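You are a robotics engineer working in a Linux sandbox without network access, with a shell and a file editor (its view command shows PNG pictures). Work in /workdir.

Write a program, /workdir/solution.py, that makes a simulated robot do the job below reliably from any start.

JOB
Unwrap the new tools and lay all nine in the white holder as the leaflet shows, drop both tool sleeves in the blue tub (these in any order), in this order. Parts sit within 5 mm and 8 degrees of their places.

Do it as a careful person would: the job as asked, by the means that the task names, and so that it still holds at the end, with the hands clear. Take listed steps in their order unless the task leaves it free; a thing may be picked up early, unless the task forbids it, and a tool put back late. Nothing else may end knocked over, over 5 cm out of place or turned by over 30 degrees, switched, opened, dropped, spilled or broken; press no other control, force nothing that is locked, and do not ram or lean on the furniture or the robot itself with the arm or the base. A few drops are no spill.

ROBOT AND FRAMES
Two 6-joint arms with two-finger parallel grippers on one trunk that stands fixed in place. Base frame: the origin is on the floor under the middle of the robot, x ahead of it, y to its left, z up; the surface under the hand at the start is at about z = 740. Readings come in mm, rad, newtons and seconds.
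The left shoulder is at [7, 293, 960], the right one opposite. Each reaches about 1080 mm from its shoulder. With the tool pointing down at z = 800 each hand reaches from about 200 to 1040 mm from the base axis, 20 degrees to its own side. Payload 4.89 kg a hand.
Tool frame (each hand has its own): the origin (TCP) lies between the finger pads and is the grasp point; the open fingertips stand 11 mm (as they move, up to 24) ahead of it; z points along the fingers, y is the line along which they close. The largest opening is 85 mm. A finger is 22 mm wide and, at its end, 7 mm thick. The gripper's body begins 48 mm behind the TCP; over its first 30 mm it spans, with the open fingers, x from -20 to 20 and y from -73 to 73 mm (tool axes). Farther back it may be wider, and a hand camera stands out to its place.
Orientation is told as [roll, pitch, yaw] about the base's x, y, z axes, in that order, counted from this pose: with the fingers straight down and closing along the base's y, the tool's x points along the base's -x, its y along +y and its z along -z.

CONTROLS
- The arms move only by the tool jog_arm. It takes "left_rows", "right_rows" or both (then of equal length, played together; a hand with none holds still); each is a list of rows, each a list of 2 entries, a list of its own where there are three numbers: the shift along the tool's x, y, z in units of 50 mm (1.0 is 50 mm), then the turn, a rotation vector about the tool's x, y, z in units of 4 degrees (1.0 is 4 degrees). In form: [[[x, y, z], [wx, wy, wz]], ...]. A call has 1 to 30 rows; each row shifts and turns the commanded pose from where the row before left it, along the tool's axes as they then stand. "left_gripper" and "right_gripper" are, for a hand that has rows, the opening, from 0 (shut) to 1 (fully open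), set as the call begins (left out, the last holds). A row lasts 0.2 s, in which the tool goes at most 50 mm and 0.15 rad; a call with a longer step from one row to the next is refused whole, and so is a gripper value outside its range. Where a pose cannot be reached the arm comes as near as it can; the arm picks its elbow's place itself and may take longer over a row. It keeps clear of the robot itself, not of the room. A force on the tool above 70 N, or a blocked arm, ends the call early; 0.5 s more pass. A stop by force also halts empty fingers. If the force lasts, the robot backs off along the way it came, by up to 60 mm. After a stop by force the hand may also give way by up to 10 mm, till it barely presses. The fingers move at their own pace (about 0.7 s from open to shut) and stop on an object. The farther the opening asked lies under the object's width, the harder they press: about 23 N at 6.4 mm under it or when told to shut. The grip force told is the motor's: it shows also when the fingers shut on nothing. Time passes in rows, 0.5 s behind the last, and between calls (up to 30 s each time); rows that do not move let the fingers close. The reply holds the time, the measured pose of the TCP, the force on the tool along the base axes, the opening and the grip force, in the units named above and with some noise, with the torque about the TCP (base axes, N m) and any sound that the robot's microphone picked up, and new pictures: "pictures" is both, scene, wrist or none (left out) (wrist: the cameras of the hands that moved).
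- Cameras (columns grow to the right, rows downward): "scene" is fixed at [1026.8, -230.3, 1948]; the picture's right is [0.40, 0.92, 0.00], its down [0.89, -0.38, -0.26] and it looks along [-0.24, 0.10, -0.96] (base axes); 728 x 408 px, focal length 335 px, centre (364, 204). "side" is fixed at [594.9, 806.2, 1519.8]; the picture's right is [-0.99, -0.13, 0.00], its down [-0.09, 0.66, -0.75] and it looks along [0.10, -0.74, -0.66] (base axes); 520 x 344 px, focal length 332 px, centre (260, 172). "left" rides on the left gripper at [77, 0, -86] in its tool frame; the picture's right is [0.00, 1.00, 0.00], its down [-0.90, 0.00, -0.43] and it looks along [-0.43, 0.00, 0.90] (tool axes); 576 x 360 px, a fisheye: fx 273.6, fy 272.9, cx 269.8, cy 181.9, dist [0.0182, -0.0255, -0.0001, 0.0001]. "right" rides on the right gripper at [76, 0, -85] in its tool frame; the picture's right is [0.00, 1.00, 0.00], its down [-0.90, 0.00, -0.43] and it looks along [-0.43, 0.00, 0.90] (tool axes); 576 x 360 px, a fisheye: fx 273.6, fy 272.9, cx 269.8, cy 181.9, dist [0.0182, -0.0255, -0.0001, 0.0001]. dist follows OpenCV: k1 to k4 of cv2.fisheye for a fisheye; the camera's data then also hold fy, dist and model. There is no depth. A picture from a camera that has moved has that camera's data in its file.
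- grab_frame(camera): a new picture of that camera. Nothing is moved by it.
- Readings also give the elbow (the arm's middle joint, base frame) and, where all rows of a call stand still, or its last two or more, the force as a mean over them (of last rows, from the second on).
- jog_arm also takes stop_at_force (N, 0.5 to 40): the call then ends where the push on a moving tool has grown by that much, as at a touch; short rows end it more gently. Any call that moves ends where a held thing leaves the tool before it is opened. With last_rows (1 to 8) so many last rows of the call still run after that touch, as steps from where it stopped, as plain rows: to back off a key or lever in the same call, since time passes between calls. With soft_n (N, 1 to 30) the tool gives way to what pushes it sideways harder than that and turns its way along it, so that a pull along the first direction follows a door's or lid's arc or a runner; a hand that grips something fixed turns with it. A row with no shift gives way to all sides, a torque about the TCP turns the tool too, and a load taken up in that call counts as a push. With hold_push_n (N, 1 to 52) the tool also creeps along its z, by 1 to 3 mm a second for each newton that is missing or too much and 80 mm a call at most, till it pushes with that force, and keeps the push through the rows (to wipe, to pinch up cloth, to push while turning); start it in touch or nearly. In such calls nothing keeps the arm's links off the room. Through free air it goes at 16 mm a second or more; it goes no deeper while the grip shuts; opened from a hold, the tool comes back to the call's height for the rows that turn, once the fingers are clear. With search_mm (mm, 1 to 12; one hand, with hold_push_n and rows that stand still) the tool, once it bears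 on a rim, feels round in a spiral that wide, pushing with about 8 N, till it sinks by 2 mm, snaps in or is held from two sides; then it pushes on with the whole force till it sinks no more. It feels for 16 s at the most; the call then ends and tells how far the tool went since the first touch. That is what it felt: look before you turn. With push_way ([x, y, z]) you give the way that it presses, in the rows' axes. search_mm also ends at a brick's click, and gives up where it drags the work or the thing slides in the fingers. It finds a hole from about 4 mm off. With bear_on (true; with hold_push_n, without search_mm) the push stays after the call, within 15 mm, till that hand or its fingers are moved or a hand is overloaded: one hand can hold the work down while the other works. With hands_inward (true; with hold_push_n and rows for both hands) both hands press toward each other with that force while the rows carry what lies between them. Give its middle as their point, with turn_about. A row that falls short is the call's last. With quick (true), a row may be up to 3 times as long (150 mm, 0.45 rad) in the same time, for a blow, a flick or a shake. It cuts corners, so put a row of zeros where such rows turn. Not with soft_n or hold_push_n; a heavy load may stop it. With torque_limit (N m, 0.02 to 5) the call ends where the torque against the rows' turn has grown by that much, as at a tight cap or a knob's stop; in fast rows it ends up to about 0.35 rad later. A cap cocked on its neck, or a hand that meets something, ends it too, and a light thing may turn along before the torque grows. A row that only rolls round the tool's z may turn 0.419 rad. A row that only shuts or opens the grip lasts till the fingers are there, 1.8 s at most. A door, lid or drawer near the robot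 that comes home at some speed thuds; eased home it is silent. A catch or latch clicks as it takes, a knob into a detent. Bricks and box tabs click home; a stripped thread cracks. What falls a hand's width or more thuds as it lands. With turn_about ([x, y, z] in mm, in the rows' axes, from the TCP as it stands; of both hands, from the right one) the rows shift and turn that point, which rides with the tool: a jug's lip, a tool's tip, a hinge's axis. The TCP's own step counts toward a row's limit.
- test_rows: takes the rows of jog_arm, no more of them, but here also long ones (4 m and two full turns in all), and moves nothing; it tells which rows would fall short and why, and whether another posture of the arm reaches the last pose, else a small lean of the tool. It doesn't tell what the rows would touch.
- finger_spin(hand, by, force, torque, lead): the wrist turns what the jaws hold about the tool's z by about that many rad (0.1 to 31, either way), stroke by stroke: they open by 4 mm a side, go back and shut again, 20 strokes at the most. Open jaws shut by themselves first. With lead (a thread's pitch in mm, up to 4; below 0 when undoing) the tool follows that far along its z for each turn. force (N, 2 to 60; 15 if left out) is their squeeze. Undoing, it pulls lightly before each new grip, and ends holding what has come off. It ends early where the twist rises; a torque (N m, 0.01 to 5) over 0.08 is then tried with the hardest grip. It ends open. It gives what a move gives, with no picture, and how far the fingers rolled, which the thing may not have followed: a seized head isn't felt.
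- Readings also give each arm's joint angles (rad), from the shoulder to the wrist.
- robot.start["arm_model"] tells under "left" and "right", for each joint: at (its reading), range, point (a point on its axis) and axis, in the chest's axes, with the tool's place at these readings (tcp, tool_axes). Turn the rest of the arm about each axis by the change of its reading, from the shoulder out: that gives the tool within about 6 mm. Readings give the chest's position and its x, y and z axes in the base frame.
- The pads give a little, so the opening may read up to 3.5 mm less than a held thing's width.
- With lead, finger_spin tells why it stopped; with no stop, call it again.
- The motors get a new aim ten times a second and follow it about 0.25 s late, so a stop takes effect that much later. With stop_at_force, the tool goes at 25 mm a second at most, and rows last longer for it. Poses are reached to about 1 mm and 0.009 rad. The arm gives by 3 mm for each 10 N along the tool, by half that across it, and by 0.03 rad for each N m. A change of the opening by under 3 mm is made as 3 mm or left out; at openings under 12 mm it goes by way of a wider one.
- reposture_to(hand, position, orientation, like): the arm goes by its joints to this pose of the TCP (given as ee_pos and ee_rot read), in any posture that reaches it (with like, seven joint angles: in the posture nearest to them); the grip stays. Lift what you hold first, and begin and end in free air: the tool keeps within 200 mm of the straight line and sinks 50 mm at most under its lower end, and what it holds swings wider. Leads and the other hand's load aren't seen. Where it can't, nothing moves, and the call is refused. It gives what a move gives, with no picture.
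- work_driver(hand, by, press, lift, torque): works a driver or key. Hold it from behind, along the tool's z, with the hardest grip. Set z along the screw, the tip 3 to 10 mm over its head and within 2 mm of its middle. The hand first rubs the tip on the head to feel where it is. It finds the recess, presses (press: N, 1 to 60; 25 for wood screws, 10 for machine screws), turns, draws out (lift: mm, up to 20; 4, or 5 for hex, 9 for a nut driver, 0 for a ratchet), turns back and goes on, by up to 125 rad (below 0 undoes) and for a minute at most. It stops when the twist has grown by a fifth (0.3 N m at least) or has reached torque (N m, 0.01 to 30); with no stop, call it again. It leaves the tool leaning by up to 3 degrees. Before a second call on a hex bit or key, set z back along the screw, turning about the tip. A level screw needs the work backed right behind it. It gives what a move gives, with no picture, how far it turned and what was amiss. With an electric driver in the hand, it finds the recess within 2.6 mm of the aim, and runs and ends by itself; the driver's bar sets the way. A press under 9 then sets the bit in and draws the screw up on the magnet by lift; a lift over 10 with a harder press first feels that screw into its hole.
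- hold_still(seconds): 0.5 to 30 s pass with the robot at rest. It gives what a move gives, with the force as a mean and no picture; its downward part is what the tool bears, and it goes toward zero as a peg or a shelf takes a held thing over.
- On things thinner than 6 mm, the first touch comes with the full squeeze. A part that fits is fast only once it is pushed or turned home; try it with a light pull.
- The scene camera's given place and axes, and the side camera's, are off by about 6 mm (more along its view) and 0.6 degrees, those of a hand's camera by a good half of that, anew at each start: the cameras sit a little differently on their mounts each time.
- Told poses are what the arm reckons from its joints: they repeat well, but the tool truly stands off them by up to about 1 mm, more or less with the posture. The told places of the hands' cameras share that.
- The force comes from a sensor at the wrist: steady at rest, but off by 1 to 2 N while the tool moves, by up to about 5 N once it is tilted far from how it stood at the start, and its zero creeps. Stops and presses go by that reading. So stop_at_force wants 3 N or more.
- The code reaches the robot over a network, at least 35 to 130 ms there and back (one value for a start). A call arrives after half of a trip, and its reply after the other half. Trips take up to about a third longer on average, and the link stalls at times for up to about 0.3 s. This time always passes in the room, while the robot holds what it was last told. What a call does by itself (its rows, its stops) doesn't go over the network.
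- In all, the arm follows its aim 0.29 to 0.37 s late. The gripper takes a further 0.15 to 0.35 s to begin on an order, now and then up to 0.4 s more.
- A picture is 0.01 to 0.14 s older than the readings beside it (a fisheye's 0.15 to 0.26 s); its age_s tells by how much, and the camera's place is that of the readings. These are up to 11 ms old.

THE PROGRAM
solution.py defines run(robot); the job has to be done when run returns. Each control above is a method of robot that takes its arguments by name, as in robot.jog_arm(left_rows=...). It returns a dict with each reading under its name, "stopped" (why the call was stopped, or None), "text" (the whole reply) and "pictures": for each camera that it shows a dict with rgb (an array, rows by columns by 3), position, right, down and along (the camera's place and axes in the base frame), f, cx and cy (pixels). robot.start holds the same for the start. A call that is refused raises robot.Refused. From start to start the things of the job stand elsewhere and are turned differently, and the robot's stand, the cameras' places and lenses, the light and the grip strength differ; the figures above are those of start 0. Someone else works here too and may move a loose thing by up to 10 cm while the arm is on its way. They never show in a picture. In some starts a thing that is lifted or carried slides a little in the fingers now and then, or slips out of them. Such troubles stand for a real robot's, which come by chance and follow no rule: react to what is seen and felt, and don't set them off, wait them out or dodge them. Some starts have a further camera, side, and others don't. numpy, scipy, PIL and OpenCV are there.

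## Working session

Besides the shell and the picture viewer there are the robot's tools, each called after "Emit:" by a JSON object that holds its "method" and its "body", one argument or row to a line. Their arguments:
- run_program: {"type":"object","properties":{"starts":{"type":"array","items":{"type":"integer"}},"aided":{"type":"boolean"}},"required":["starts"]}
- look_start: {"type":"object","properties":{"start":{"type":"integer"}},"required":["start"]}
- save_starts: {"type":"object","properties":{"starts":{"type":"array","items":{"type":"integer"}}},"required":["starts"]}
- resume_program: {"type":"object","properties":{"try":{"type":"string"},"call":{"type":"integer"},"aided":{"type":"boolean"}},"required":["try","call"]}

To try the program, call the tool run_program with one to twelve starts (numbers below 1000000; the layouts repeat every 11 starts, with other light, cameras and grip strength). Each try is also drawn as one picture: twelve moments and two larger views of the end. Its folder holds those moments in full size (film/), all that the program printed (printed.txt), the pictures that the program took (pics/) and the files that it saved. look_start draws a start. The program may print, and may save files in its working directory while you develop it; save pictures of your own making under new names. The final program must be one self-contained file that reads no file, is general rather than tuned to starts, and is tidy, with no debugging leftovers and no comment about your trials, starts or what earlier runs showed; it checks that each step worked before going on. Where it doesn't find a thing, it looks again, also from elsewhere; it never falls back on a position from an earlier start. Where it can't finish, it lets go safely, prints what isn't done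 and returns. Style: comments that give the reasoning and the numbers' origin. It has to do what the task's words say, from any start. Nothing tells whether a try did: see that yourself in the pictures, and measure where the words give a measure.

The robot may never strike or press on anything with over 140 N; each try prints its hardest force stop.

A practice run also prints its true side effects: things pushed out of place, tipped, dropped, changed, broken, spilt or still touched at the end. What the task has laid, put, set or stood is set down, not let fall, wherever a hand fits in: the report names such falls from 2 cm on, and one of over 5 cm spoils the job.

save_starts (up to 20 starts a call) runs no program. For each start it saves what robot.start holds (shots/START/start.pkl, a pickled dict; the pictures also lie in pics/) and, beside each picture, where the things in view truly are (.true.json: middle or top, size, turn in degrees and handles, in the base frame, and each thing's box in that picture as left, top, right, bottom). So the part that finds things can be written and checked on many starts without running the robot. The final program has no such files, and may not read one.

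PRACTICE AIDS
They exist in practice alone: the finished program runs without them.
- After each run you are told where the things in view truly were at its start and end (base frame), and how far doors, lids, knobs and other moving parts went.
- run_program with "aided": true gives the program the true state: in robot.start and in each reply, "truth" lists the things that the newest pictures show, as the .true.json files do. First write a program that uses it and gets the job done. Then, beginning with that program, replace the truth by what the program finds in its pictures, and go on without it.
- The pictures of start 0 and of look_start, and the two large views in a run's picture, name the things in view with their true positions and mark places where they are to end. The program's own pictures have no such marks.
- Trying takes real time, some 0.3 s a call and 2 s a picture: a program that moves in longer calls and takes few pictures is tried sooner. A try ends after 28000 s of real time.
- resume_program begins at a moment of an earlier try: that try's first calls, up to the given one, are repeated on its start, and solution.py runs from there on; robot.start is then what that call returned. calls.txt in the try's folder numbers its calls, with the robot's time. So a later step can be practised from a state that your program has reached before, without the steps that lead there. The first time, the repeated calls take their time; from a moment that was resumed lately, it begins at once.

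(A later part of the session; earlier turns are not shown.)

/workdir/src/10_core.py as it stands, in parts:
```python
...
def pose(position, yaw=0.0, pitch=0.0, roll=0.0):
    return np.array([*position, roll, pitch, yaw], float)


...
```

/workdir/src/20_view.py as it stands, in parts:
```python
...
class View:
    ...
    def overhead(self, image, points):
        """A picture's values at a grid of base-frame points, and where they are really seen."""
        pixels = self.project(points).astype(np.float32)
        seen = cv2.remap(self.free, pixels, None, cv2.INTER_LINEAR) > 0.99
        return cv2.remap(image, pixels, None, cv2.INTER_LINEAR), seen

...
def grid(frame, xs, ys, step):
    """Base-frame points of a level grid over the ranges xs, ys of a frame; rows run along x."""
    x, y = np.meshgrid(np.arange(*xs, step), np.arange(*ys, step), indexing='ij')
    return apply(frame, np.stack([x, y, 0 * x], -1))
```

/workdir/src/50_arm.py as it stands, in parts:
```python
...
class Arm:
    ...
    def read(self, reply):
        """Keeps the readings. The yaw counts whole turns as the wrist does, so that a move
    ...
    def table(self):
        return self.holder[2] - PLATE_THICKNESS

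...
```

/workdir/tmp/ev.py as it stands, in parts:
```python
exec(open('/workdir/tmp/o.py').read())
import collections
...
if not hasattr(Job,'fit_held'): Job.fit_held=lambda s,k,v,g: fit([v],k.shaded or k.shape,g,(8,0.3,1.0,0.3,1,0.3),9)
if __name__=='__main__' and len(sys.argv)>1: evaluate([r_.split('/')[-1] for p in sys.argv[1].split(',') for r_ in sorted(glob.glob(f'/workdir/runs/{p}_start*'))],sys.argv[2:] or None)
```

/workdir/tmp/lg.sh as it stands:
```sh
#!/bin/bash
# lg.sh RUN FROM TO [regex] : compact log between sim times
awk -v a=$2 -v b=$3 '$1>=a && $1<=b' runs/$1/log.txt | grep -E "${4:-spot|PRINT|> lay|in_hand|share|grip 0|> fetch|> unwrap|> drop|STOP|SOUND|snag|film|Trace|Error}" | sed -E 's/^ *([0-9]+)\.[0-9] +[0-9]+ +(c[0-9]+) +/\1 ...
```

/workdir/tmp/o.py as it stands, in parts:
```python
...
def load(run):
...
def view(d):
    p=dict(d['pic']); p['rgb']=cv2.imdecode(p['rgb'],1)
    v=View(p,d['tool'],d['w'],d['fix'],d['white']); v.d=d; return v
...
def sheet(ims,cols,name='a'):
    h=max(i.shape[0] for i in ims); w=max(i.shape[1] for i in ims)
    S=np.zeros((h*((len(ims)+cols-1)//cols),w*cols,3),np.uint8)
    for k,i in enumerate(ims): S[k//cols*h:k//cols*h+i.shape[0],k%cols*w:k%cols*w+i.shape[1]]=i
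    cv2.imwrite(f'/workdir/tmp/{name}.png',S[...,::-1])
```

Emit:
{"method": "run_program", "body": {
  "starts": [33,34,35,36,37,38,39,40,41,42,43],
  "aided": true
}}

```text
start 33: the program ran to its end; ended at 1138 s after 693 calls; force stops 0; side effects: none; picture: runs/016_start33/film.png
truly, at the start (base frame, mm): blue-handled pot brush middle [620.0, 331.0, 754.0], turned 87.0 degrees; green-handled pot brush middle [740.0, 350.0, 754.0], turned 90.0 degrees; orange-handled pot brush middle [881.0, 369.0, 754.0], turned 84.0 degrees; gravy ladle middle [613.0, -492.0, 746.0], turned 90.0 degrees; cream basting brush middle [709.0, -440.0, 746.0], turned 89.0 degrees; red basting brush middle [785.0, -510.0, 746.0], turned 84.0 degrees; teal vegetable brush middle [941.0, -345.0, 752.0], turned 175.0 degrees; teal vegetable brush middle [895.0, -474.0, 752.0], turned -117.0 degrees; teal vegetable brush middle [1063.0, -536.0, 752.0], turned 40.0 degrees; tool sleeve middle [613.0, -505.0, 746.0]; blue tub middle [1054.0, -187.0, 777.0], turned -163.0 degrees; tool sleeve middle [713.0, -474.0, 746.0]
truly, at the end (base frame, mm): blue-handled pot brush middle [708.0, 65.0, 766.0], turned 0.0 degrees; green-handled pot brush middle [708.0, -31.0, 766.0], turned 0.0 degrees; orange-handled pot brush middle [707.0, 162.0, 766.0], turned 0.0 degrees; gravy ladle middle [699.0, -117.0, 770.0], turned 0.0 degrees; cream basting brush middle [733.0, -244.0, 763.0], turned 0.0 degrees; red basting brush middle [732.0, -184.0, 763.0], turned 1.0 degrees; teal vegetable brush middle [793.0, -309.0, 762.0], turned -179.0 degrees; teal vegetable brush middle [704.0, -308.0, 762.0], turned 180.0 degrees; teal vegetable brush middle [616.0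, -307.0, 762.0], turned 0.0 degrees; tool sleeve middle [1053.0, -168.0, 754.0]; blue tub middle [1054.0, -187.0, 777.0], turned -163.0 degrees; tool sleeve middle [1076.0, -202.0, 761.0]
Trying again: the right arm stopped: stopped in row 5 (right hand): the held thing left the tool; the commanded pose is now the measured one
Trying again: the right arm stopped: stopped in row 5 (right hand): the held thing left the tool; the commanded pose is now the measured one
Trying again: the right arm stopped: stopped in row 5 (right hand): the held thing left the tool; the commanded pose is now the measured one
Trying again: the right arm stopped: stopped in row 6 (right hand): the held thing left the tool; the commanded pose is now the measured one
Trying again: the left arm stopped: stopped in row 17 (left hand): the held thing left the tool; the commanded pose is now the measured one
Trying again: the left arm stopped: stopped in row 6 (left hand): the held thing left the tool; the commanded pose is now the measured one
All done.

start 34: the program ran to its end; ended at 723 s after 442 calls; force stops 0; side effects: none; picture: runs/016_start34/film.png
truly, at the start (base frame, mm): blue-handled pot brush middle [567.0, 490.0, 754.0], turned 89.0 degrees; green-handled pot brush middle [684.0, 519.0, 754.0], turned 82.0 degrees; orange-handled pot brush middle [810.0, 521.0, 754.0], turned 87.0 degrees; gravy ladle middle [563.0, -343.0, 746.0], turned 90.0 degrees; cream basting brush middle [665.0, -322.0, 746.0], turned 93.0 degrees; red basting brush middle [738.0, -344.0, 746.0], turned 84.0 degrees; teal vegetable brush middle [841.0, -271.0, 752.0], turned 25.0 degrees; teal vegetable brush middle [920.0, -479.0, 752.0], turned 164.0 degrees; teal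 vegetable brush middle [749.0, -471.0, 752.0], turned -178.0 degrees; tool sleeve middle [563.0, -355.0, 746.0]; blue tub middle [1020.0, -62.0, 777.0], turned -12.0 degrees; tool sleeve middle [663.0, -325.0, 745.0]; tea towel middle [841.0, -618.0, 760.0], its own corners [[954.0, -693.0, 769.0], [954.0, -544.0, 745.0], [740.0, -544.0, 745.0], [732.0, -689.0, 764.0]], 25% lying open
truly, at the end (base frame, mm): blue-handled pot brush middle [658.0, 215.0, 766.0], turned 0.0 degrees; green-handled pot brush middle [658.0, 119.0, 766.0], turned 0.0 degrees; orange-handled pot brush middle [658.0, 311.0, 766.0], turned -1.0 degrees; gravy ladle middle [646.0, 34.0, 771.0], turned 0.0 degrees; cream basting brush middle [684.0, -95.0, 763.0], turned 0.0 degrees; red basting brush middle [681.0, -33.0, 763.0], turned 0.0 degrees; teal vegetable brush middle [566.0, -158.0, 762.0], turned 0.0 degrees; teal vegetable brush middle [656.0, -158.0, 762.0], turned -179.0 degrees; teal vegetable brush middle [744.0, -159.0, 762.0], turned -179.0 degrees; tool sleeve middle [1033.0, -44.0, 755.0]; blue tub middle [1020.0, -62.0, 777.0], turned -12.0 degrees; tool sleeve middle [1021.0, -75.0, 761.0]; tea towel middle [841.0, -618.0, 760.0], its own corners [[954.0, -693.0, 769.0], [954.0, -544.0, 745.0], [740.0, -544.0, 745.0], [732.0, -689.0, 764.0]], 25% lying open
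Trying again: the right arm stopped: stopped in row 6 (right hand): the held thing left the tool; the commanded pose is now the measured one
All done.

start 35: the program ran to its end; ended at 697 s after 411 calls; force stops 0; side effects: none; picture: runs/016_start35/film.png
truly, at the start (base frame, mm): blue-handled pot brush middle [611.0, 526.0, 754.0], turned 98.0 degrees; green-handled pot brush middle [729.0, 491.0, 754.0], turned 89.0 degrees; orange-handled pot brush middle [853.0, 483.0, 754.0], turned 86.0 degrees; gravy ladle middle [613.0, -343.0, 746.0], turned 90.0 degrees; cream basting brush middle [712.0, -302.0, 746.0], turned 86.0 degrees; red basting brush middle [828.0, -292.0, 746.0], turned 77.0 degrees; teal vegetable brush middle [1008.0, -242.0, 752.0], turned -53.0 degrees; teal vegetable brush middle [936.0, -418.0, 752.0], turned -29.0 degrees; teal vegetable brush middle [767.0, -450.0, 752.0], turned 169.0 degrees; tool sleeve middle [613.0, -355.0, 746.0]; blue tub middle [931.0, -37.0, 777.0], turned -90.0 degrees; tool sleeve middle [713.0, -325.0, 745.0]; tea towel middle [891.0, -618.0, 760.0], its own corners [[1004.0, -693.0, 769.0], [1004.0, -544.0, 745.0], [790.0, -544.0, 745.0], [782.0, -689.0, 764.0]], 25% lying open; white towel tub middle [893.0, -620.0, 765.0], turned -90.0 degrees
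truly, at the end (base frame, mm): blue-handled pot brush middle [708.0, 214.0, 766.0], turned 0.0 degrees; green-handled pot brush middle [708.0, 119.0, 766.0], turned 0.0 degrees; orange-handled pot brush middle [709.0, 311.0, 766.0], turned 0.0 degrees; gravy ladle middle [696.0, 33.0, 771.0], turned 0.0 degrees; cream basting brush middle [732.0, -95.0, 763.0], turned 0.0 degrees; red basting brush middle [732.0, -33.0, 763.0], turned 0.0 degrees; teal vegetable brush middle [615.0, -158.0, 762.0], turned 0.0 degrees; teal vegetable brush middle [704.0, -159.0, 762.0], turned 0.0 degrees; teal vegetable brush middle [793.0, -159.0, 762.0], turned 180.0 degrees; tool sleeve middle [917.0, -11.0, 756.0]; blue tub middle [931.0, -37.0, 777.0], turned -90.0 degrees; tool sleeve middle [951.0, -12.0, 763.0]
All done.

start 36: the program ran to its end; ended at 691 s after 443 calls; force stops 0; side effects: none; picture: runs/016_start36/film.png
truly, at the start (base frame, mm): blue-handled pot brush middle [673.0, 591.0, 754.0], turned 88.0 degrees; green-handled pot brush middle [786.0, 546.0, 754.0], turned 84.0 degrees; orange-handled pot brush middle [917.0, 496.0, 754.0], turned 85.0 degrees; gravy ladle middle [663.0, -293.0, 746.0], turned 90.0 degrees; cream basting brush middle [902.0, -433.0, 746.0], turned 8.0 degrees; red basting brush middle [827.0, -249.0, 746.0], turned 87.0 degrees; teal vegetable brush middle [930.0, -197.0, 752.0], turned -174.0 degrees; teal vegetable brush middle [1024.0, -260.0, 752.0], turned 102.0 degrees; teal vegetable brush middle [1056.0, -389.0, 752.0], turned -134.0 degrees; tool sleeve middle [663.0, -305.0, 746.0]; blue tub middle [1039.0, -9.0, 777.0], turned -100.0 degrees; tool sleeve middle [763.0, -275.0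, 745.0]; tea towel middle [941.0, -568.0, 760.0], its own corners [[1054.0, -643.0, 769.0], [1054.0, -494.0, 745.0], [840.0, -494.0, 745.0], [832.0, -639.0, 764.0]], 25% lying open
truly, at the end (base frame, mm): blue-handled pot brush middle [759.0, 266.0, 766.0], turned 0.0 degrees; green-handled pot brush middle [758.0, 170.0, 766.0], turned 0.0 degrees; orange-handled pot brush middle [758.0, 361.0, 766.0], turned 0.0 degrees; gravy ladle middle [748.0, 83.0, 770.0], turned 0.0 degrees; cream basting brush middle [782.0, -44.0, 763.0], turned 0.0 degrees; red basting brush middle [781.0, 16.0, 763.0], turned -1.0 degrees; teal vegetable brush middle [844.0, -109.0, 762.0], turned 180.0 degrees; teal vegetable brush middle [755.0, -109.0, 762.0], turned 180.0 degrees; teal vegetable brush middle [665.0, -109.0, 762.0], turned -180.0 degrees; tool sleeve middle [1044.0, -19.0, 756.0]; blue tub middle [1039.0, -9.0, 777.0], turned -100.0 degrees; tool sleeve middle [1062.0, -25.0, 778.0]
All done.

start 37: the program ran to its end; ended at 674 s after 412 calls; force stops 0; side effects: none; picture: runs/016_start37/film.png
truly, at the start (base frame, mm): blue-handled pot brush middle [505.0, 470.0, 754.0], turned 87.0 degrees; green-handled pot brush middle [617.0, 519.0, 754.0], turned 89.0 degrees; orange-handled pot brush middle [807.0, 458.0, 754.0], turned 95.0 degrees; gravy ladle middle [513.0, -343.0, 746.0], turned 90.0 degrees; cream basting brush middle [615.0, -307.0, 746.0], turned 85.0 degrees; red basting brush middle [698.0, -315.0, 746.0], turned 91.0 degrees; teal vegetable brush middle [928.0, -278.0, 752.0], turned 166.0 degrees; teal vegetable brush middle [791.0, -356.0, 752.0], turned 78.0 degrees; teal vegetable brush middle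 [738.0, -458.0, 752.0], turned -88.0 degrees; tool sleeve middle [513.0, -355.0, 746.0]; blue tub middle [936.0, -147.0, 777.0], turned -176.0 degrees; tool sleeve middle [613.0, -325.0, 745.0]; tea towel middle [791.0, -618.0, 760.0], its own corners [[904.0, -693.0, 769.0], [904.0, -544.0, 745.0], [690.0, -544.0, 745.0], [682.0, -689.0, 764.0]], 25% lying open; white towel tub middle [793.0, -620.0, 765.0], turned -90.0 degrees
truly, at the end (base frame, mm): blue-handled pot brush middle [609.0, 216.0, 766.0], turned 0.0 degrees; green-handled pot brush middle [608.0, 119.0, 766.0], turned 0.0 degrees; orange-handled pot brush middle [607.0, 311.0, 766.0], turned 0.0 degrees; gravy ladle middle [598.0, 32.0, 770.0], turned -1.0 degrees; cream basting brush middle [631.0, -94.0, 763.0], turned 1.0 degrees; red basting brush middle [631.0, -34.0, 763.0], turned 1.0 degrees; teal vegetable brush middle [605.0, -159.0, 762.0], turned -179.0 degrees; teal vegetable brush middle [516.0, -158.0, 762.0], turned 0.0 degrees; teal vegetable brush middle [694.0, -159.0, 762.0], turned 0.0 degrees; tool sleeve middle [948.0, -147.0, 758.0]; blue tub middle [936.0, -147.0, 777.0], turned -176.0 degrees; tool sleeve middle [918.0, -181.0, 761.0]; tea towel middle [791.0, -618.0, 760.0], its own corners [[904.0, -693.0, 769.0], [904.0, -544.0, 745.0], [690.0, -544.0, 745.0], [682.0, -689.0, 764.0]], 25% lying open; white towel tub middle [793.0, -620.0, 765.0], turned -90.0 degrees
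All done.

start 38: the program ran to its end; ended at 600 s after 386 calls; force stops 0; side effects: none; picture: runs/016_start38/film.png
truly, at the start (base frame, mm): blue-handled pot brush middle [609.0, 498.0, 754.0], turned 94.0 degrees; green-handled pot brush middle [734.0, 533.0, 754.0], turned 98.0 degrees; orange-handled pot brush middle [849.0, 514.0, 754.0], turned 92.0 degrees; gravy ladle middle [613.0, -343.0, 746.0], turned 90.0 degrees; cream basting brush middle [744.0, -458.0, 746.0], turned -170.0 degrees; red basting brush middle [785.0, -307.0, 746.0], turned 100.0 degrees; teal vegetable brush middle [937.0, -293.0, 752.0], turned -7.0 degrees; teal vegetable brush middle [885.0, -462.0, 752.0], turned -179.0 degrees; teal vegetable brush middle [968.0, -370.0, 752.0], turned 175.0 degrees; tool sleeve middle [613.0, -355.0, 746.0]; blue tub middle [1081.0, -132.0, 777.0], turned 160.0 degrees; tool sleeve middle [713.0, -325.0, 745.0]
truly, at the end (base frame, mm): blue-handled pot brush middle [708.0, 215.0, 766.0], turned 0.0 degrees; green-handled pot brush middle [709.0, 119.0, 766.0], turned 0.0 degrees; orange-handled pot brush middle [708.0, 311.0, 766.0], turned 0.0 degrees; gravy ladle middle [698.0, 34.0, 770.0], turned 0.0 degrees; cream basting brush middle [732.0, -93.0, 763.0], turned 0.0 degrees; red basting brush middle [731.0, -33.0, 763.0], turned 0.0 degrees; teal vegetable brush middle [615.0, -158.0, 762.0], turned 0.0 degrees; teal vegetable brush middle [793.0, -159.0, 762.0], turned -180.0 degrees; teal vegetable brush middle [705.0, -158.0, 762.0], turned -179.0 degrees; tool sleeve middle [1094.0, -114.0, 754.0]; blue tub middle [1081.0, -132.0, 777.0], turned 160.0 degrees; tool sleeve middle [1079.0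, -151.0, 760.0]
All done.

start 39: the program ran to its end; ended at 713 s after 431 calls; force stops 0; side effects: none; picture: runs/016_start39/film.png
truly, at the start (base frame, mm): blue-handled pot brush middle [653.0, 348.0, 754.0], turned 91.0 degrees; green-handled pot brush middle [788.0, 346.0, 754.0], turned 96.0 degrees; orange-handled pot brush middle [913.0, 312.0, 754.0], turned 97.0 degrees; gravy ladle middle [663.0, -492.0, 746.0], turned 90.0 degrees; red basting brush middle [867.0, -469.0, 746.0], turned 73.0 degrees; teal vegetable brush middle [1041.0, -552.0, 752.0], turned 174.0 degrees; teal vegetable brush middle [1004.0, -437.0, 752.0], turned 172.0 degrees; teal vegetable brush middle [957.0, -554.0, 752.0], turned 96.0 degrees; tool sleeve middle [663.0, -505.0, 746.0]; blue tub middle [1112.0, -251.0, 777.0], turned -154.0 degrees; tool sleeve middle [763.0, -482.0, 745.0]
truly, at the end (base frame, mm): blue-handled pot brush middle [758.0, 64.0, 766.0], turned 0.0 degrees; green-handled pot brush middle [758.0, -31.0, 766.0], turned -1.0 degrees; orange-handled pot brush middle [758.0, 161.0, 766.0], turned -1.0 degrees; gravy ladle middle [748.0, -116.0, 770.0], turned 0.0 degrees; cream basting brush middle [782.0, -245.0, 763.0], turned 0.0 degrees; red basting brush middle [780.0, -184.0, 763.0], turned -1.0 degrees; teal vegetable brush middle [754.0, -308.0, 762.0], turned -179.0 degrees; teal vegetable brush middle [666.0, -308.0, 762.0], turned 180.0 degrees; teal vegetable brush middle [844.0, -309.0, 762.0], turned -180.0 degrees; tool sleeve middle [1110.0, -240.0, 759.0]; blue tub middle [1112.0, -251.0, 777.0], turned -154.0 degrees; tool sleeve middle [1145.0, -255.0, 762.0]
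All done.

start 40: the program ran to its end; ended at 892 s after 555 calls; force stops 0; side effects: none; picture: runs/016_start40/film.png
truly, at the start (base frame, mm): blue-handled pot brush middle [662.0, 581.0, 754.0], turned 82.0 degrees; green-handled pot brush middle [784.0, 591.0, 754.0], turned 96.0 degrees; orange-handled pot brush middle [901.0, 530.0, 754.0], turned 94.0 degrees; gravy ladle middle [663.0, -293.0, 746.0], turned 90.0 degrees; cream basting brush middle [765.0, -245.0, 746.0], turned 94.0 degrees; red basting brush middle [894.0, -198.0, 746.0], turned 176.0 degrees; teal vegetable brush middle [1046.0, -199.0, 752.0], turned -36.0 degrees; teal vegetable brush middle [1021.0, -314.0, 752.0], turned 174.0 degrees; teal vegetable brush middle [890.0, -321.0, 752.0], turned -16.0 degrees; tool sleeve middle [663.0, -305.0, 746.0]; blue tub middle [982.0, -2.0, 777.0], turned -91.0 degrees; tool sleeve middle [762.0, -275.0, 746.0]
truly, at the end (base frame, mm): blue-handled pot brush middle [759.0, 266.0, 766.0], turned 0.0 degrees; green-handled pot brush middle [759.0, 170.0, 766.0], turned 0.0 degrees; orange-handled pot brush middle [758.0, 361.0, 766.0], turned 0.0 degrees; gravy ladle middle [749.0, 83.0, 770.0], turned -1.0 degrees; cream basting brush middle [784.0, -44.0, 763.0], turned 0.0 degrees; red basting brush middle [782.0, 16.0, 763.0], turned -1.0 degrees; teal vegetable brush middle [755.0, -108.0, 762.0], turned 1.0 degrees; teal vegetable brush middle [666.0, -109.0, 762.0], turned -180.0 degrees; teal vegetable brush middle [844.0, -109.0, 762.0], turned 0.0 degrees; tool sleeve middle [961.0, 13.0, 753.0]; blue tub middle [982.0, -2.0, 777.0], turned -91.0 degrees; tool sleeve middle [1007.0, 5.0,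 761.0]
Trying again: the right arm stopped: stopped in row 6 (right hand): the held thing left the tool; the commanded pose is now the measured one
Trying again: the fingers did not get hold of the vegetable brush 2
Trying again: the short sleeve slipped out
All done.

start 41: the program ran to its end; ended at 631 s after 376 calls; force stops 0; side effects: none; picture: runs/016_start41/film.png
truly, at the start (base frame, mm): blue-handled pot brush middle [556.0, 398.0, 754.0], turned 101.0 degrees; green-handled pot brush middle [687.0, 375.0, 754.0], turned 84.0 degrees; orange-handled pot brush middle [799.0, 414.0, 754.0], turned 92.0 degrees; gravy ladle middle [563.0, -442.0, 746.0], turned 90.0 degrees; cream basting brush middle [946.0, -401.0, 746.0], turned -84.0 degrees; red basting brush middle [694.0, -562.0, 746.0], turned 16.0 degrees; teal vegetable brush middle [746.0, -371.0, 752.0], turned 176.0 degrees; teal vegetable brush middle [824.0, -467.0, 752.0], turned 26.0 degrees; teal vegetable brush middle [940.0, -554.0, 752.0], turned 54.0 degrees; tool sleeve middle [563.0, -455.0, 746.0]; blue tub middle [891.0, -165.0, 777.0], turned -93.0 degrees; tool sleeve middle [663.0, -424.0, 745.0]; tool row leaflet middle [970.0, 231.0, 873.0], turned -93.0 degrees
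truly, at the end (base frame, mm): blue-handled pot brush middle [659.0, 116.0, 766.0], turned 0.0 degrees; green-handled pot brush middle [658.0, 20.0, 766.0], turned 0.0 degrees; orange-handled pot brush middle [658.0, 212.0, 766.0], turned 0.0 degrees; gravy ladle middle [648.0, -68.0, 770.0], turned 0.0 degrees; cream basting brush middle [683.0, -195.0, 763.0], turned 0.0 degrees; red basting brush middle [681.0, -134.0, 763.0], turned 0.0 degrees; teal vegetable brush middle [744.0, -259.0, 762.0], turned 180.0 degrees; teal vegetable brush middle [655.0, -259.0, 762.0], turned -1.0 degrees; teal vegetable brush middle [566.0, -259.0, 762.0], turned 0.0 degrees; tool sleeve middle [871.0, -160.0, 754.0]; blue tub middle [891.0, -165.0, 777.0], turned -93.0 degrees; tool sleeve middle [909.0, -166.0, 758.0]
All done.

start 42: the program ran to its end; ended at 1085 s after 699 calls; force stops 0; side effects: row flat cream on the floor; picture: runs/016_start42/film.png
truly, at the start (base frame, mm): blue-handled pot brush middle [555.0, 376.0, 754.0], turned 86.0 degrees; green-handled pot brush middle [690.0, 386.0, 754.0], turned 89.0 degrees; orange-handled pot brush middle [812.0, 381.0, 754.0], turned 90.0 degrees; gravy ladle middle [563.0, -443.0, 746.0], turned 90.0 degrees; cream basting brush middle [667.0, -423.0, 746.0], turned 84.0 degrees; red basting brush middle [702.0, -564.0, 746.0], turned -11.0 degrees; teal vegetable brush middle [763.0, -403.0, 752.0], turned 160.0 degrees; teal vegetable brush middle [888.0, -445.0, 752.0], turned -134.0 degrees; teal vegetable brush middle [877.0, -545.0, 752.0], turned 171.0 degrees; tool sleeve middle [563.0, -455.0, 746.0]; blue tub middle [1012.0, -184.0, 777.0], turned 51.0 degrees; tool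 sleeve middle [665.0, -427.0, 746.0]
truly, at the end (base frame, mm): blue-handled pot brush middle [658.0, 115.0, 766.0], turned 0.0 degrees; green-handled pot brush middle [659.0, 20.0, 766.0], turned 0.0 degrees; orange-handled pot brush middle [659.0, 211.0, 766.0], turned 0.0 degrees; gravy ladle middle [646.0, -66.0, 771.0], turned 0.0 degrees; red basting brush middle [681.0, -134.0, 763.0], turned 0.0 degrees; teal vegetable brush middle [654.0, -259.0, 762.0], turned -179.0 degrees; teal vegetable brush middle [565.0, -259.0, 762.0], turned 180.0 degrees; teal vegetable brush middle [743.0, -259.0, 762.0], turned 180.0 degrees; tool sleeve middle [1018.0, -152.0, 758.0]; blue tub middle [1012.0, -184.0, 777.0], turned 51.0 degrees; tool sleeve middle [50.0, -484.0, 6.0]
Trying again: the fingers closed to 0 mm on the sleeve
Trying again: nothing came out of the short sleeve
Trying again: the fingers closed to 0 mm on the sleeve
Trying again: the right arm stopped: stopped in row 9 (right hand): the held thing left the tool; the commanded pose is now the measured one
Trying again: the fingers closed to 0 mm on the sleeve
Trying again: the sleeve lies out of reach
Trying again: the right arm stopped: stopped in row 2 (right hand): the held thing left the tool; the commanded pose is now the measured one
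Going on without it: the cream basting brush is not to be found
Going on without it: the cream basting brush is not to be found
Not done: dropping the short sleeve in the tub, laying the cream basting brush

start 43: the program ran to its end; ended at 652 s after 408 calls; force stops 0; side effects: none; picture: runs/016_start43/film.png
truly, at the start (base frame, mm): blue-handled pot brush middle [572.0, 485.0, 754.0], turned 92.0 degrees; green-handled pot brush middle [693.0, 513.0, 754.0], turned 87.0 degrees; orange-handled pot brush middle [803.0, 491.0, 754.0], turned 85.0 degrees; gravy ladle middle [563.0, -342.0, 746.0], turned 90.0 degrees; cream basting brush middle [753.0, -447.0, 746.0], turned 3.0 degrees; red basting brush middle [738.0, -313.0, 746.0], turned 86.0 degrees; teal vegetable brush middle [822.0, -247.0, 752.0], turned -82.0 degrees; teal vegetable brush middle [913.0, -248.0, 752.0], turned -164.0 degrees; teal vegetable brush middle [905.0, -444.0, 752.0], turned 102.0 degrees; tool sleeve middle [563.0, -355.0, 746.0]; blue tub middle [890.0, -55.0, 777.0], turned -90.0 degrees; tool sleeve middle [663.0, -324.0, 745.0]
truly, at the end (base frame, mm): blue-handled pot brush middle [658.0, 216.0, 766.0], turned 0.0 degrees; green-handled pot brush middle [659.0, 119.0, 766.0], turned 0.0 degrees; orange-handled pot brush middle [658.0, 311.0, 766.0], turned 0.0 degrees; gravy ladle middle [650.0, 33.0, 770.0], turned -1.0 degrees; cream basting brush middle [683.0, -94.0, 763.0], turned 0.0 degrees; red basting brush middle [680.0, -34.0, 763.0], turned -1.0 degrees; teal vegetable brush middle [745.0, -159.0, 762.0], turned -1.0 degrees; teal vegetable brush middle [654.0, -158.0, 762.0], turned 180.0 degrees; teal vegetable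 brush middle [567.0, -159.0, 762.0], turned -180.0 degrees; tool sleeve middle [878.0, -35.0, 757.0]; blue tub middle [890.0, -55.0, 777.0], turned -90.0 degrees; tool sleeve middle [915.0, -56.0, 759.0]; tea towel middle [842.0, -618.0, 760.0], its own corners [[954.0, -693.0, 769.0], [954.0, -544.0, 745.0], [741.0, -544.0, 745.0], [732.0, -689.0, 764.0]], 25% lying open
Trying again: the fingers did not get hold of the vegetable brush 2
All done.
```

```bash
cd /workdir
tmp/lg.sh 016_start42 125 520 "spot (short|cream)|PRINT|> unwrap|STOP|SOUND|snag|find_|> pinch|feel|grip |view v|FORCE" | head -120
```

```text
127 c79 view v23 left [569.8,-202.6,945.9,0,-24.6,-89.9]
133 c81 feel [535.2,-1014,767.2,0,0,89.7] at [535.4,-1013.4,767.3,0.1,-0.2,89.5] left 0.69
134 c82 grip 30 -> 30.3
135 c83 > unwrap short sleeve 0
147 c87 view v24 right [668.4,-426.7,869.3,0,0.2,90]
147 c87 spot short sleeve [667.8,-425.7,749.2,0,0,90.1] ERR [1.3,-2.8,3.2,0,0]
149 c90 view v25 right [667.3,-312,859.6,-0.2,-0.3,90.5]
149 c90 < snag_side -1
149 c90 < find_corner [688.7,-340.6,743.2,0,0,90.1]
149 c90 > free_snag right [688.7,-340.6,743.2,0,0,90.1] -1
149 c90 > pinch right [688.7,-340.6,743.2,0,0,90.1] 25
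155 c93 feel [688.7,-340.6,764.7,0,0,90.1] at [688.9,-340.6,773.3,0.2,0.1,90.2] left 8.60
157 c94 grip 0 -> 0.3
157 c94 PRINT Trying again: the fingers closed to 0 mm on the sleeve
158 c95 grip 15.30 -> 15.6
160 c96 > unwrap short sleeve 1
165 c99 view v26 right [593.3,-394.5,928.4,-0.1,-0.2,-0.1]
168 c102 view v27 right [773.4,-395.2,929.1,-0.1,0.1,-0.6]
172 c105 view v28 right [803.3,-465.7,929,0.1,0.1,90.1]
175 c108 view v29 right [804.2,-275,930.1,0,-0.2,89.6]
178 c111 view v30 right [795,-65.4,928.6,0,-0.2,89.6]
182 c114 view v31 right [665,-74.5,930,0,0,-0.1]
188 c117 view v32 right [601.1,-704.4,932.4,-0.2,0,-0.5]
188 c117 spot cream None 
196 c120 view v33 right [667.2,-426.3,869,-0.1,0.1,90.1]
196 c120 spot short sleeve [673.6,-430.1,749.2,0,0,96.7] ERR [-1.2,-1.4,3.2,0,0]
198 c123 view v34 right [659.8,-316.7,859.5,-0.1,0,97]
198 c123 < snag_side -1
198 c123 < find_corner [683.1,-339.3,743.2,0,0,96.7]
198 c123 > free_snag right [683.1,-339.3,743.2,0,0,96.7] -1
198 c123 > pinch right [683.1,-339.3,743.2,0,0,96.7] 25
204 c126 feel [683.1,-339.3,764.7,0,0,96.7] at [682.3,-339.3,764.7,-0.2,0,96.9] left 0.83
206 c127 grip 0 -> 1.2
211 c130 grip 25 -> 25.2
215 c134 view v35 right [673.7,-429.6,869.9,0.1,0.1,96.4]
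215 c134 spot short sleeve [687.5,-426.3,749.2,0,0,95.9] ERR [0.5,-1.6,3.2,0,0]
218 c137 view v36 right [692.3,-470.3,859.2,-0.3,0.1,96.3]
218 c137 < find_tip [691.5,-510.4,743.2,0,0,95.9]
222 c138 > pinch right [691.5,-510.4,743.2,0,0,95.9] 40
228 c141 feel [691.5,-510.4,764.7,0,0,95.9] at [691.4,-509.9,765,-0.2,0.1,95.8] left 0.55
229 c142 grip 0 -> 1.5
237 c145 view v37 left [690.8,-203.3,949.2,0,-24.9,-90.1]
237 c145 spot cream None 
247 c147 PRINT Trying again: nothing came out of the short sleeve
248 c148 grip 100.20 -> 85.2
250 c150 feel [693.9,-526.5,765.2,-0.2,-0.1,95.8] at [694,-526.4,765.5,-0.2,-0.1,95.8] left 0.33
252 c151 grip 16.50 -> 16.5
254 c152 > unwrap short sleeve 2
264 c156 view v38 right [663.3,-504.7,1009.4,-0.2,0.1,-0.1]
267 c159 view v39 right [842.7,-505.7,1008.7,0.3,0.2,-0.6]
271 c162 view v40 right [872.5,-575.8,1010.1,-0.2,0,89.5]
274 c165 view v41 right [872.5,-386,1009,-0.2,0,90]
277 c168 view v42 right [864.8,-175.9,1008.1,0.3,0,89.5]
281 c171 view v43 right [734,-185.2,1009.3,0,-0.1,0]
287 c174 view v44 right [670.3,-814.2,1009.6,-0.2,0,-0.5]
287 c174 spot cream None 
295 c177 view v45 right [686.4,-426.7,870.2,0.1,-0.1,96]
295 c177 spot short sleeve [728.2,-437.5,749.2,0,0,62.7] ERR [15.3,2,-10.8,0,0]
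298 c180 view v46 right [727.8,-437.8,869.2,-0.2,-0.2,62.8]
298 c180 spot short sleeve [728.9,-435.5,749.2,0,0,62.9] ERR [17.4,2.3,-10.8,0,0]
301 c183 view v47 right [781.3,-334.2,858.7,0.3,0.4,62.8]
301 c183 < snag_side -1
301 c183 < find_corner [797.7,-393.2,743.2,0,0,62.9]
301 c183 > free_snag right [797.7,-393.2,743.2,0,0,62.9] -1
301 c183 > pinch right [797.7,-393.2,743.2,0,0,62.9] 25
305 c186 feel [797.7,-393.2,764.7,0,0,62.9] at [798.1,-393.2,787.6,0,-0.1,62.9] left 22.90
307 c187 grip 0 -> 0.0
307 c187 PRINT Trying again: the fingers closed to 0 mm on the sleeve
308 c188 grip 15.00 -> 14.7
310 c189 > unwrap short sleeve 3
314 c192 view v48 right [643.4,-465.1,979,0.4,-0.2,-0.2]
317 c195 view v49 right [822.5,-466.1,978.3,-0.1,0.1,-0.2]
321 c198 view v50 right [852.2,-535.7,979.5,0.1,0,89.6]
324 c201 view v51 right [853.8,-345.9,979.7,0.1,0,89.6]
327 c204 view v52 right [844.2,-135.6,979.1,0.1,0,89.6]
327 c204 spot cream None 
332 c207 view v53 right [730.5,-435.8,869.3,0.1,0.1,63.4]
332 c207 spot short sleeve [719.8,-449.5,749.2,0,0,63.2] ERR [13.3,1.4,-8.8,0,0]
335 c210 view v54 right [771.3,-348.2,858.6,-0.4,0,62.8]
335 c210 < snag_side -1
335 c210 < find_corner [770.5,-391.1,743.2,0,0,63.2]
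335 c210 > free_snag right [770.5,-391.1,743.2,0,0,63.2] -1
335 c210 > pinch right [770.5,-391.1,743.2,0,0,63.2] 25
340 c213 feel [770.5,-391.1,764.7,0,0,63.2] at [771.1,-390.9,788.5,0.2,0,62.9] left 23.81
341 c214 grip 0 -> 0.9
345 c216 FORCE right [-13.6,-0.2,44.4] [780.7,-396.7,787.9]
348 c217 grip 25 -> 24.9
352 c221 view v55 right [719.6,-449.6,870,0.3,0.2,63]
352 c221 spot short sleeve [729.5,-455.6,749.2,0,0,67] ERR [15,1.4,-7.8,0,0]
355 c224 view v56 right [712.2,-496.2,859,-0.2,0.1,67.2]
355 c224 < find_tip [696.1,-539.2,743.2,0,0,67]
360 c225 > pinch right [696.1,-539.2,743.2,0,0,67] 40
366 c228 feel [696.1,-539.2,764.7,0,0,67] at [696.6,-539.3,774.1,-0.1,0,66.8] left 9.41
367 c229 grip 0 -> 1.2
370 c230 STOPPED stopped in row 9 (right hand): the held thing left the tool; the commanded pose is now the measured one
370 c230 PRINT Trying again: the right arm stopped: stopped in row 9 (right hand): the held thing left the tool; the commanded pose is now the measured one
372 c231 grip 100.20 -> 85.2
375 c233 grip 15.00 -> 14.7
376 c234 > unwrap short sleeve 4
384 c238 view v57 right [593,-394.5,929,-0.1,-0.2,0]
387 c241 view v58 right [773.6,-395.9,928.6,0.1,0.2,-0.5]
392 c244 view v59 right [802.8,-465.3,928.8,0.1,0.1,89.5]
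395 c247 view v60 right [803.4,-275.3,929.6,0.1,0.1,89.9]
398 c250 view v61 right [794.9,-65.4,929.9,-0.1,-0.2,89.9]
402 c253 view v62 right [665.4,-74.4,929.3,-0.1,0.1,-0.5]
408 c256 view v63 right [601.1,-703.2,928.4,0.1,-0.4,-0.4]
408 c256 spot cream None 
415 c259 view v64 right [729.1,-456.5,868.6,0.3,0.2,66.8]
415 c259 spot short sleeve [705.5,-425,749.2,0,0,87.7] ERR [4.9,0.6,3.2,0,0]
418 c262 view v65 right [705.3,-425,869.3,-0.2,0.2,87.7]
418 c262 spot short sleeve [705.4,-425.1,749.2,0,0,87.8] ERR [4.9,0.8,3.2,0,0]
420 c265 view v66 right [709,-311,859.6,0.2,-0.3,88.1]
420 c265 < snag_side -1
420 c265 < find_corner [725.4,-346.8,743.2,0,0,87.8]
420 c265 > free_snag right [725.4,-346.8,743.2,0,0,87.8] -1
420 c265 > pinch right [725.4,-346.8,743.2,0,0,87.8] 25
426 c268 feel [725.4,-346.8,764.7,0,0,87.8] at [726.3,-346.8,773.3,0.3,0.3,87.7] left 8.64
428 c269 grip 0 -> 1.2
432 c271 FORCE right [-0.7,-1,11.3] [737.8,-347.5,772.5]
433 c272 grip 25 -> 25.2
```

View /workdir/runs/016_start42/film.png

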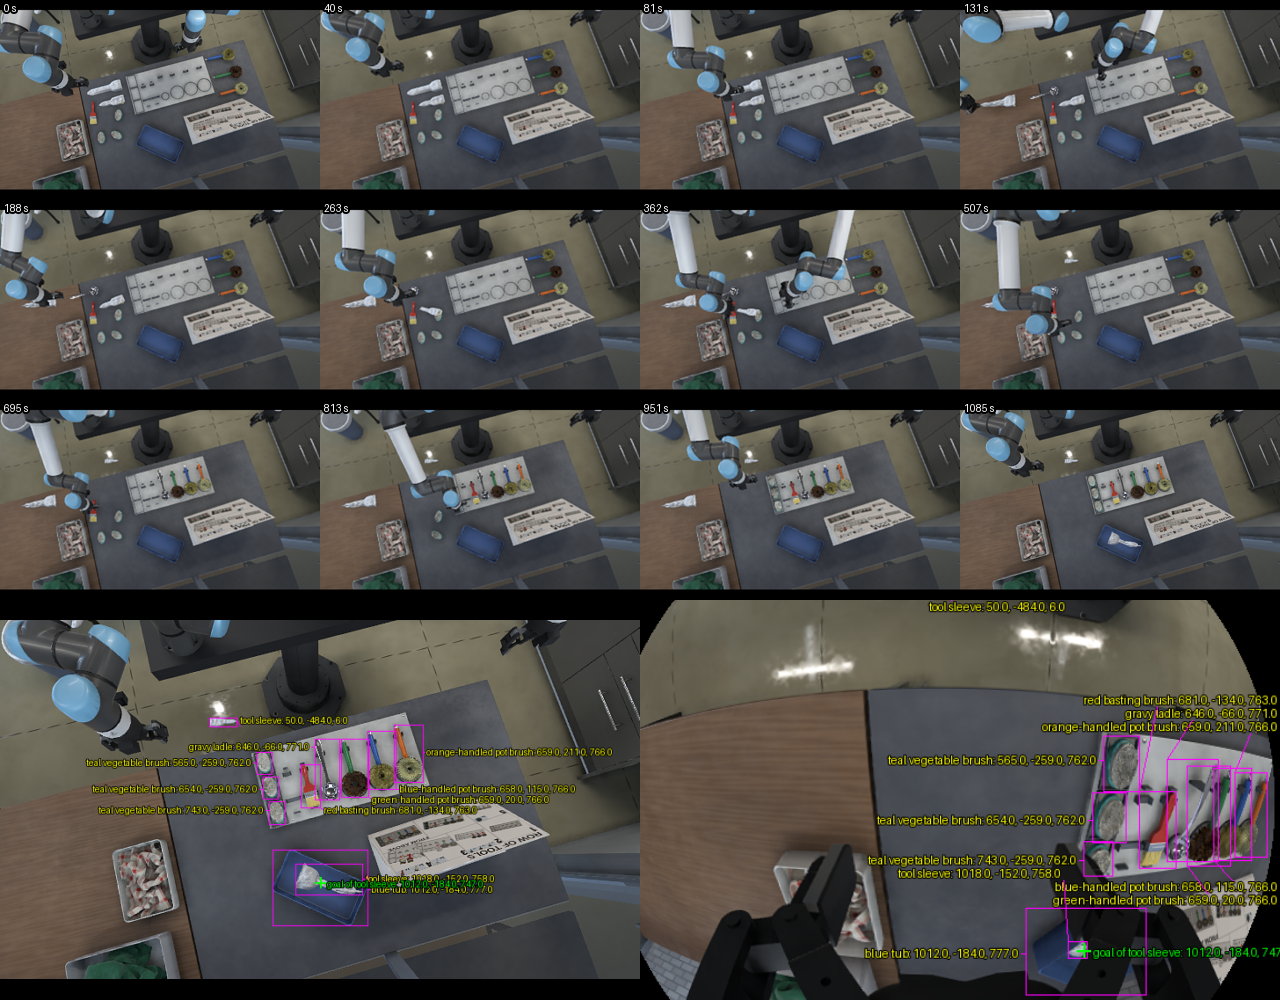

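```bash
cd /workdir && tmp/lg.sh 016_start42 433 520 "spot (short|cream)|PRINT|> unwrap|STOP|SOUND|snag|find_|> pinch|feel|grip |FORCE" | head -40; cat > tmp/s1.py <<'EOF'
exec(open('/workdir/tmp/o.py').read())
def ortho(d,c,half=(70,110),step=0.5,z=746):
    v=view(d); area=grid(pose((c[0],c[1],z)),(-half[0],half[0]),(-half[1],half[1]),step)
    im,seen=v.overhead(v.picture['rgb'],area); im=np.ascontiguousarray(im)
    cv2.putText(im,f"{d['run'][2:]} v{d['n']}",(3,12),0,0.4,(255,255,0),1); return im
if __name__=='__main__':
    ims=[]
    for spec in sys.argv[2:]:
        run,ns=spec.split(':'); D=load(run)
        for n in ns.split(','): ims.append(ortho(D[int(n)],eval(sys.argv[1])))
    sheet(ims,3)
EOF
python3 tmp/s1.py "(675,-415)" 016_start42:24,25,33,34,35,36 014_start31:24,25,26
```

```text
433 c272 grip 25 -> 25.2
437 c276 spot short sleeve [700.9,-424.4,749.2,0,0,82] ERR [4.7,-0.2,3.2,0,0]
440 c279 < find_tip [688.3,-502.4,743.2,0,0,82]
445 c280 > pinch right [688.3,-502.4,743.2,0,0,82] 40
451 c283 feel [688.3,-502.4,764.7,0,0,82] at [688,-502.6,764.3,-0.1,-0.1,82.3] left 0.50
453 c284 grip 0 -> 0.0
453 c284 PRINT Trying again: the fingers closed to 0 mm on the sleeve
454 c285 grip 100.20 -> 85.2
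458 c287 grip 15.00 -> 14.7
459 c288 > unwrap short sleeve 5
493 c310 spot cream None 
500 c313 spot short sleeve None 
518 c328 spot short sleeve [984.4,24.7,749.2,0,0,-179.4] ERR [-450.5,-926.3,-0.8,0,0]
```

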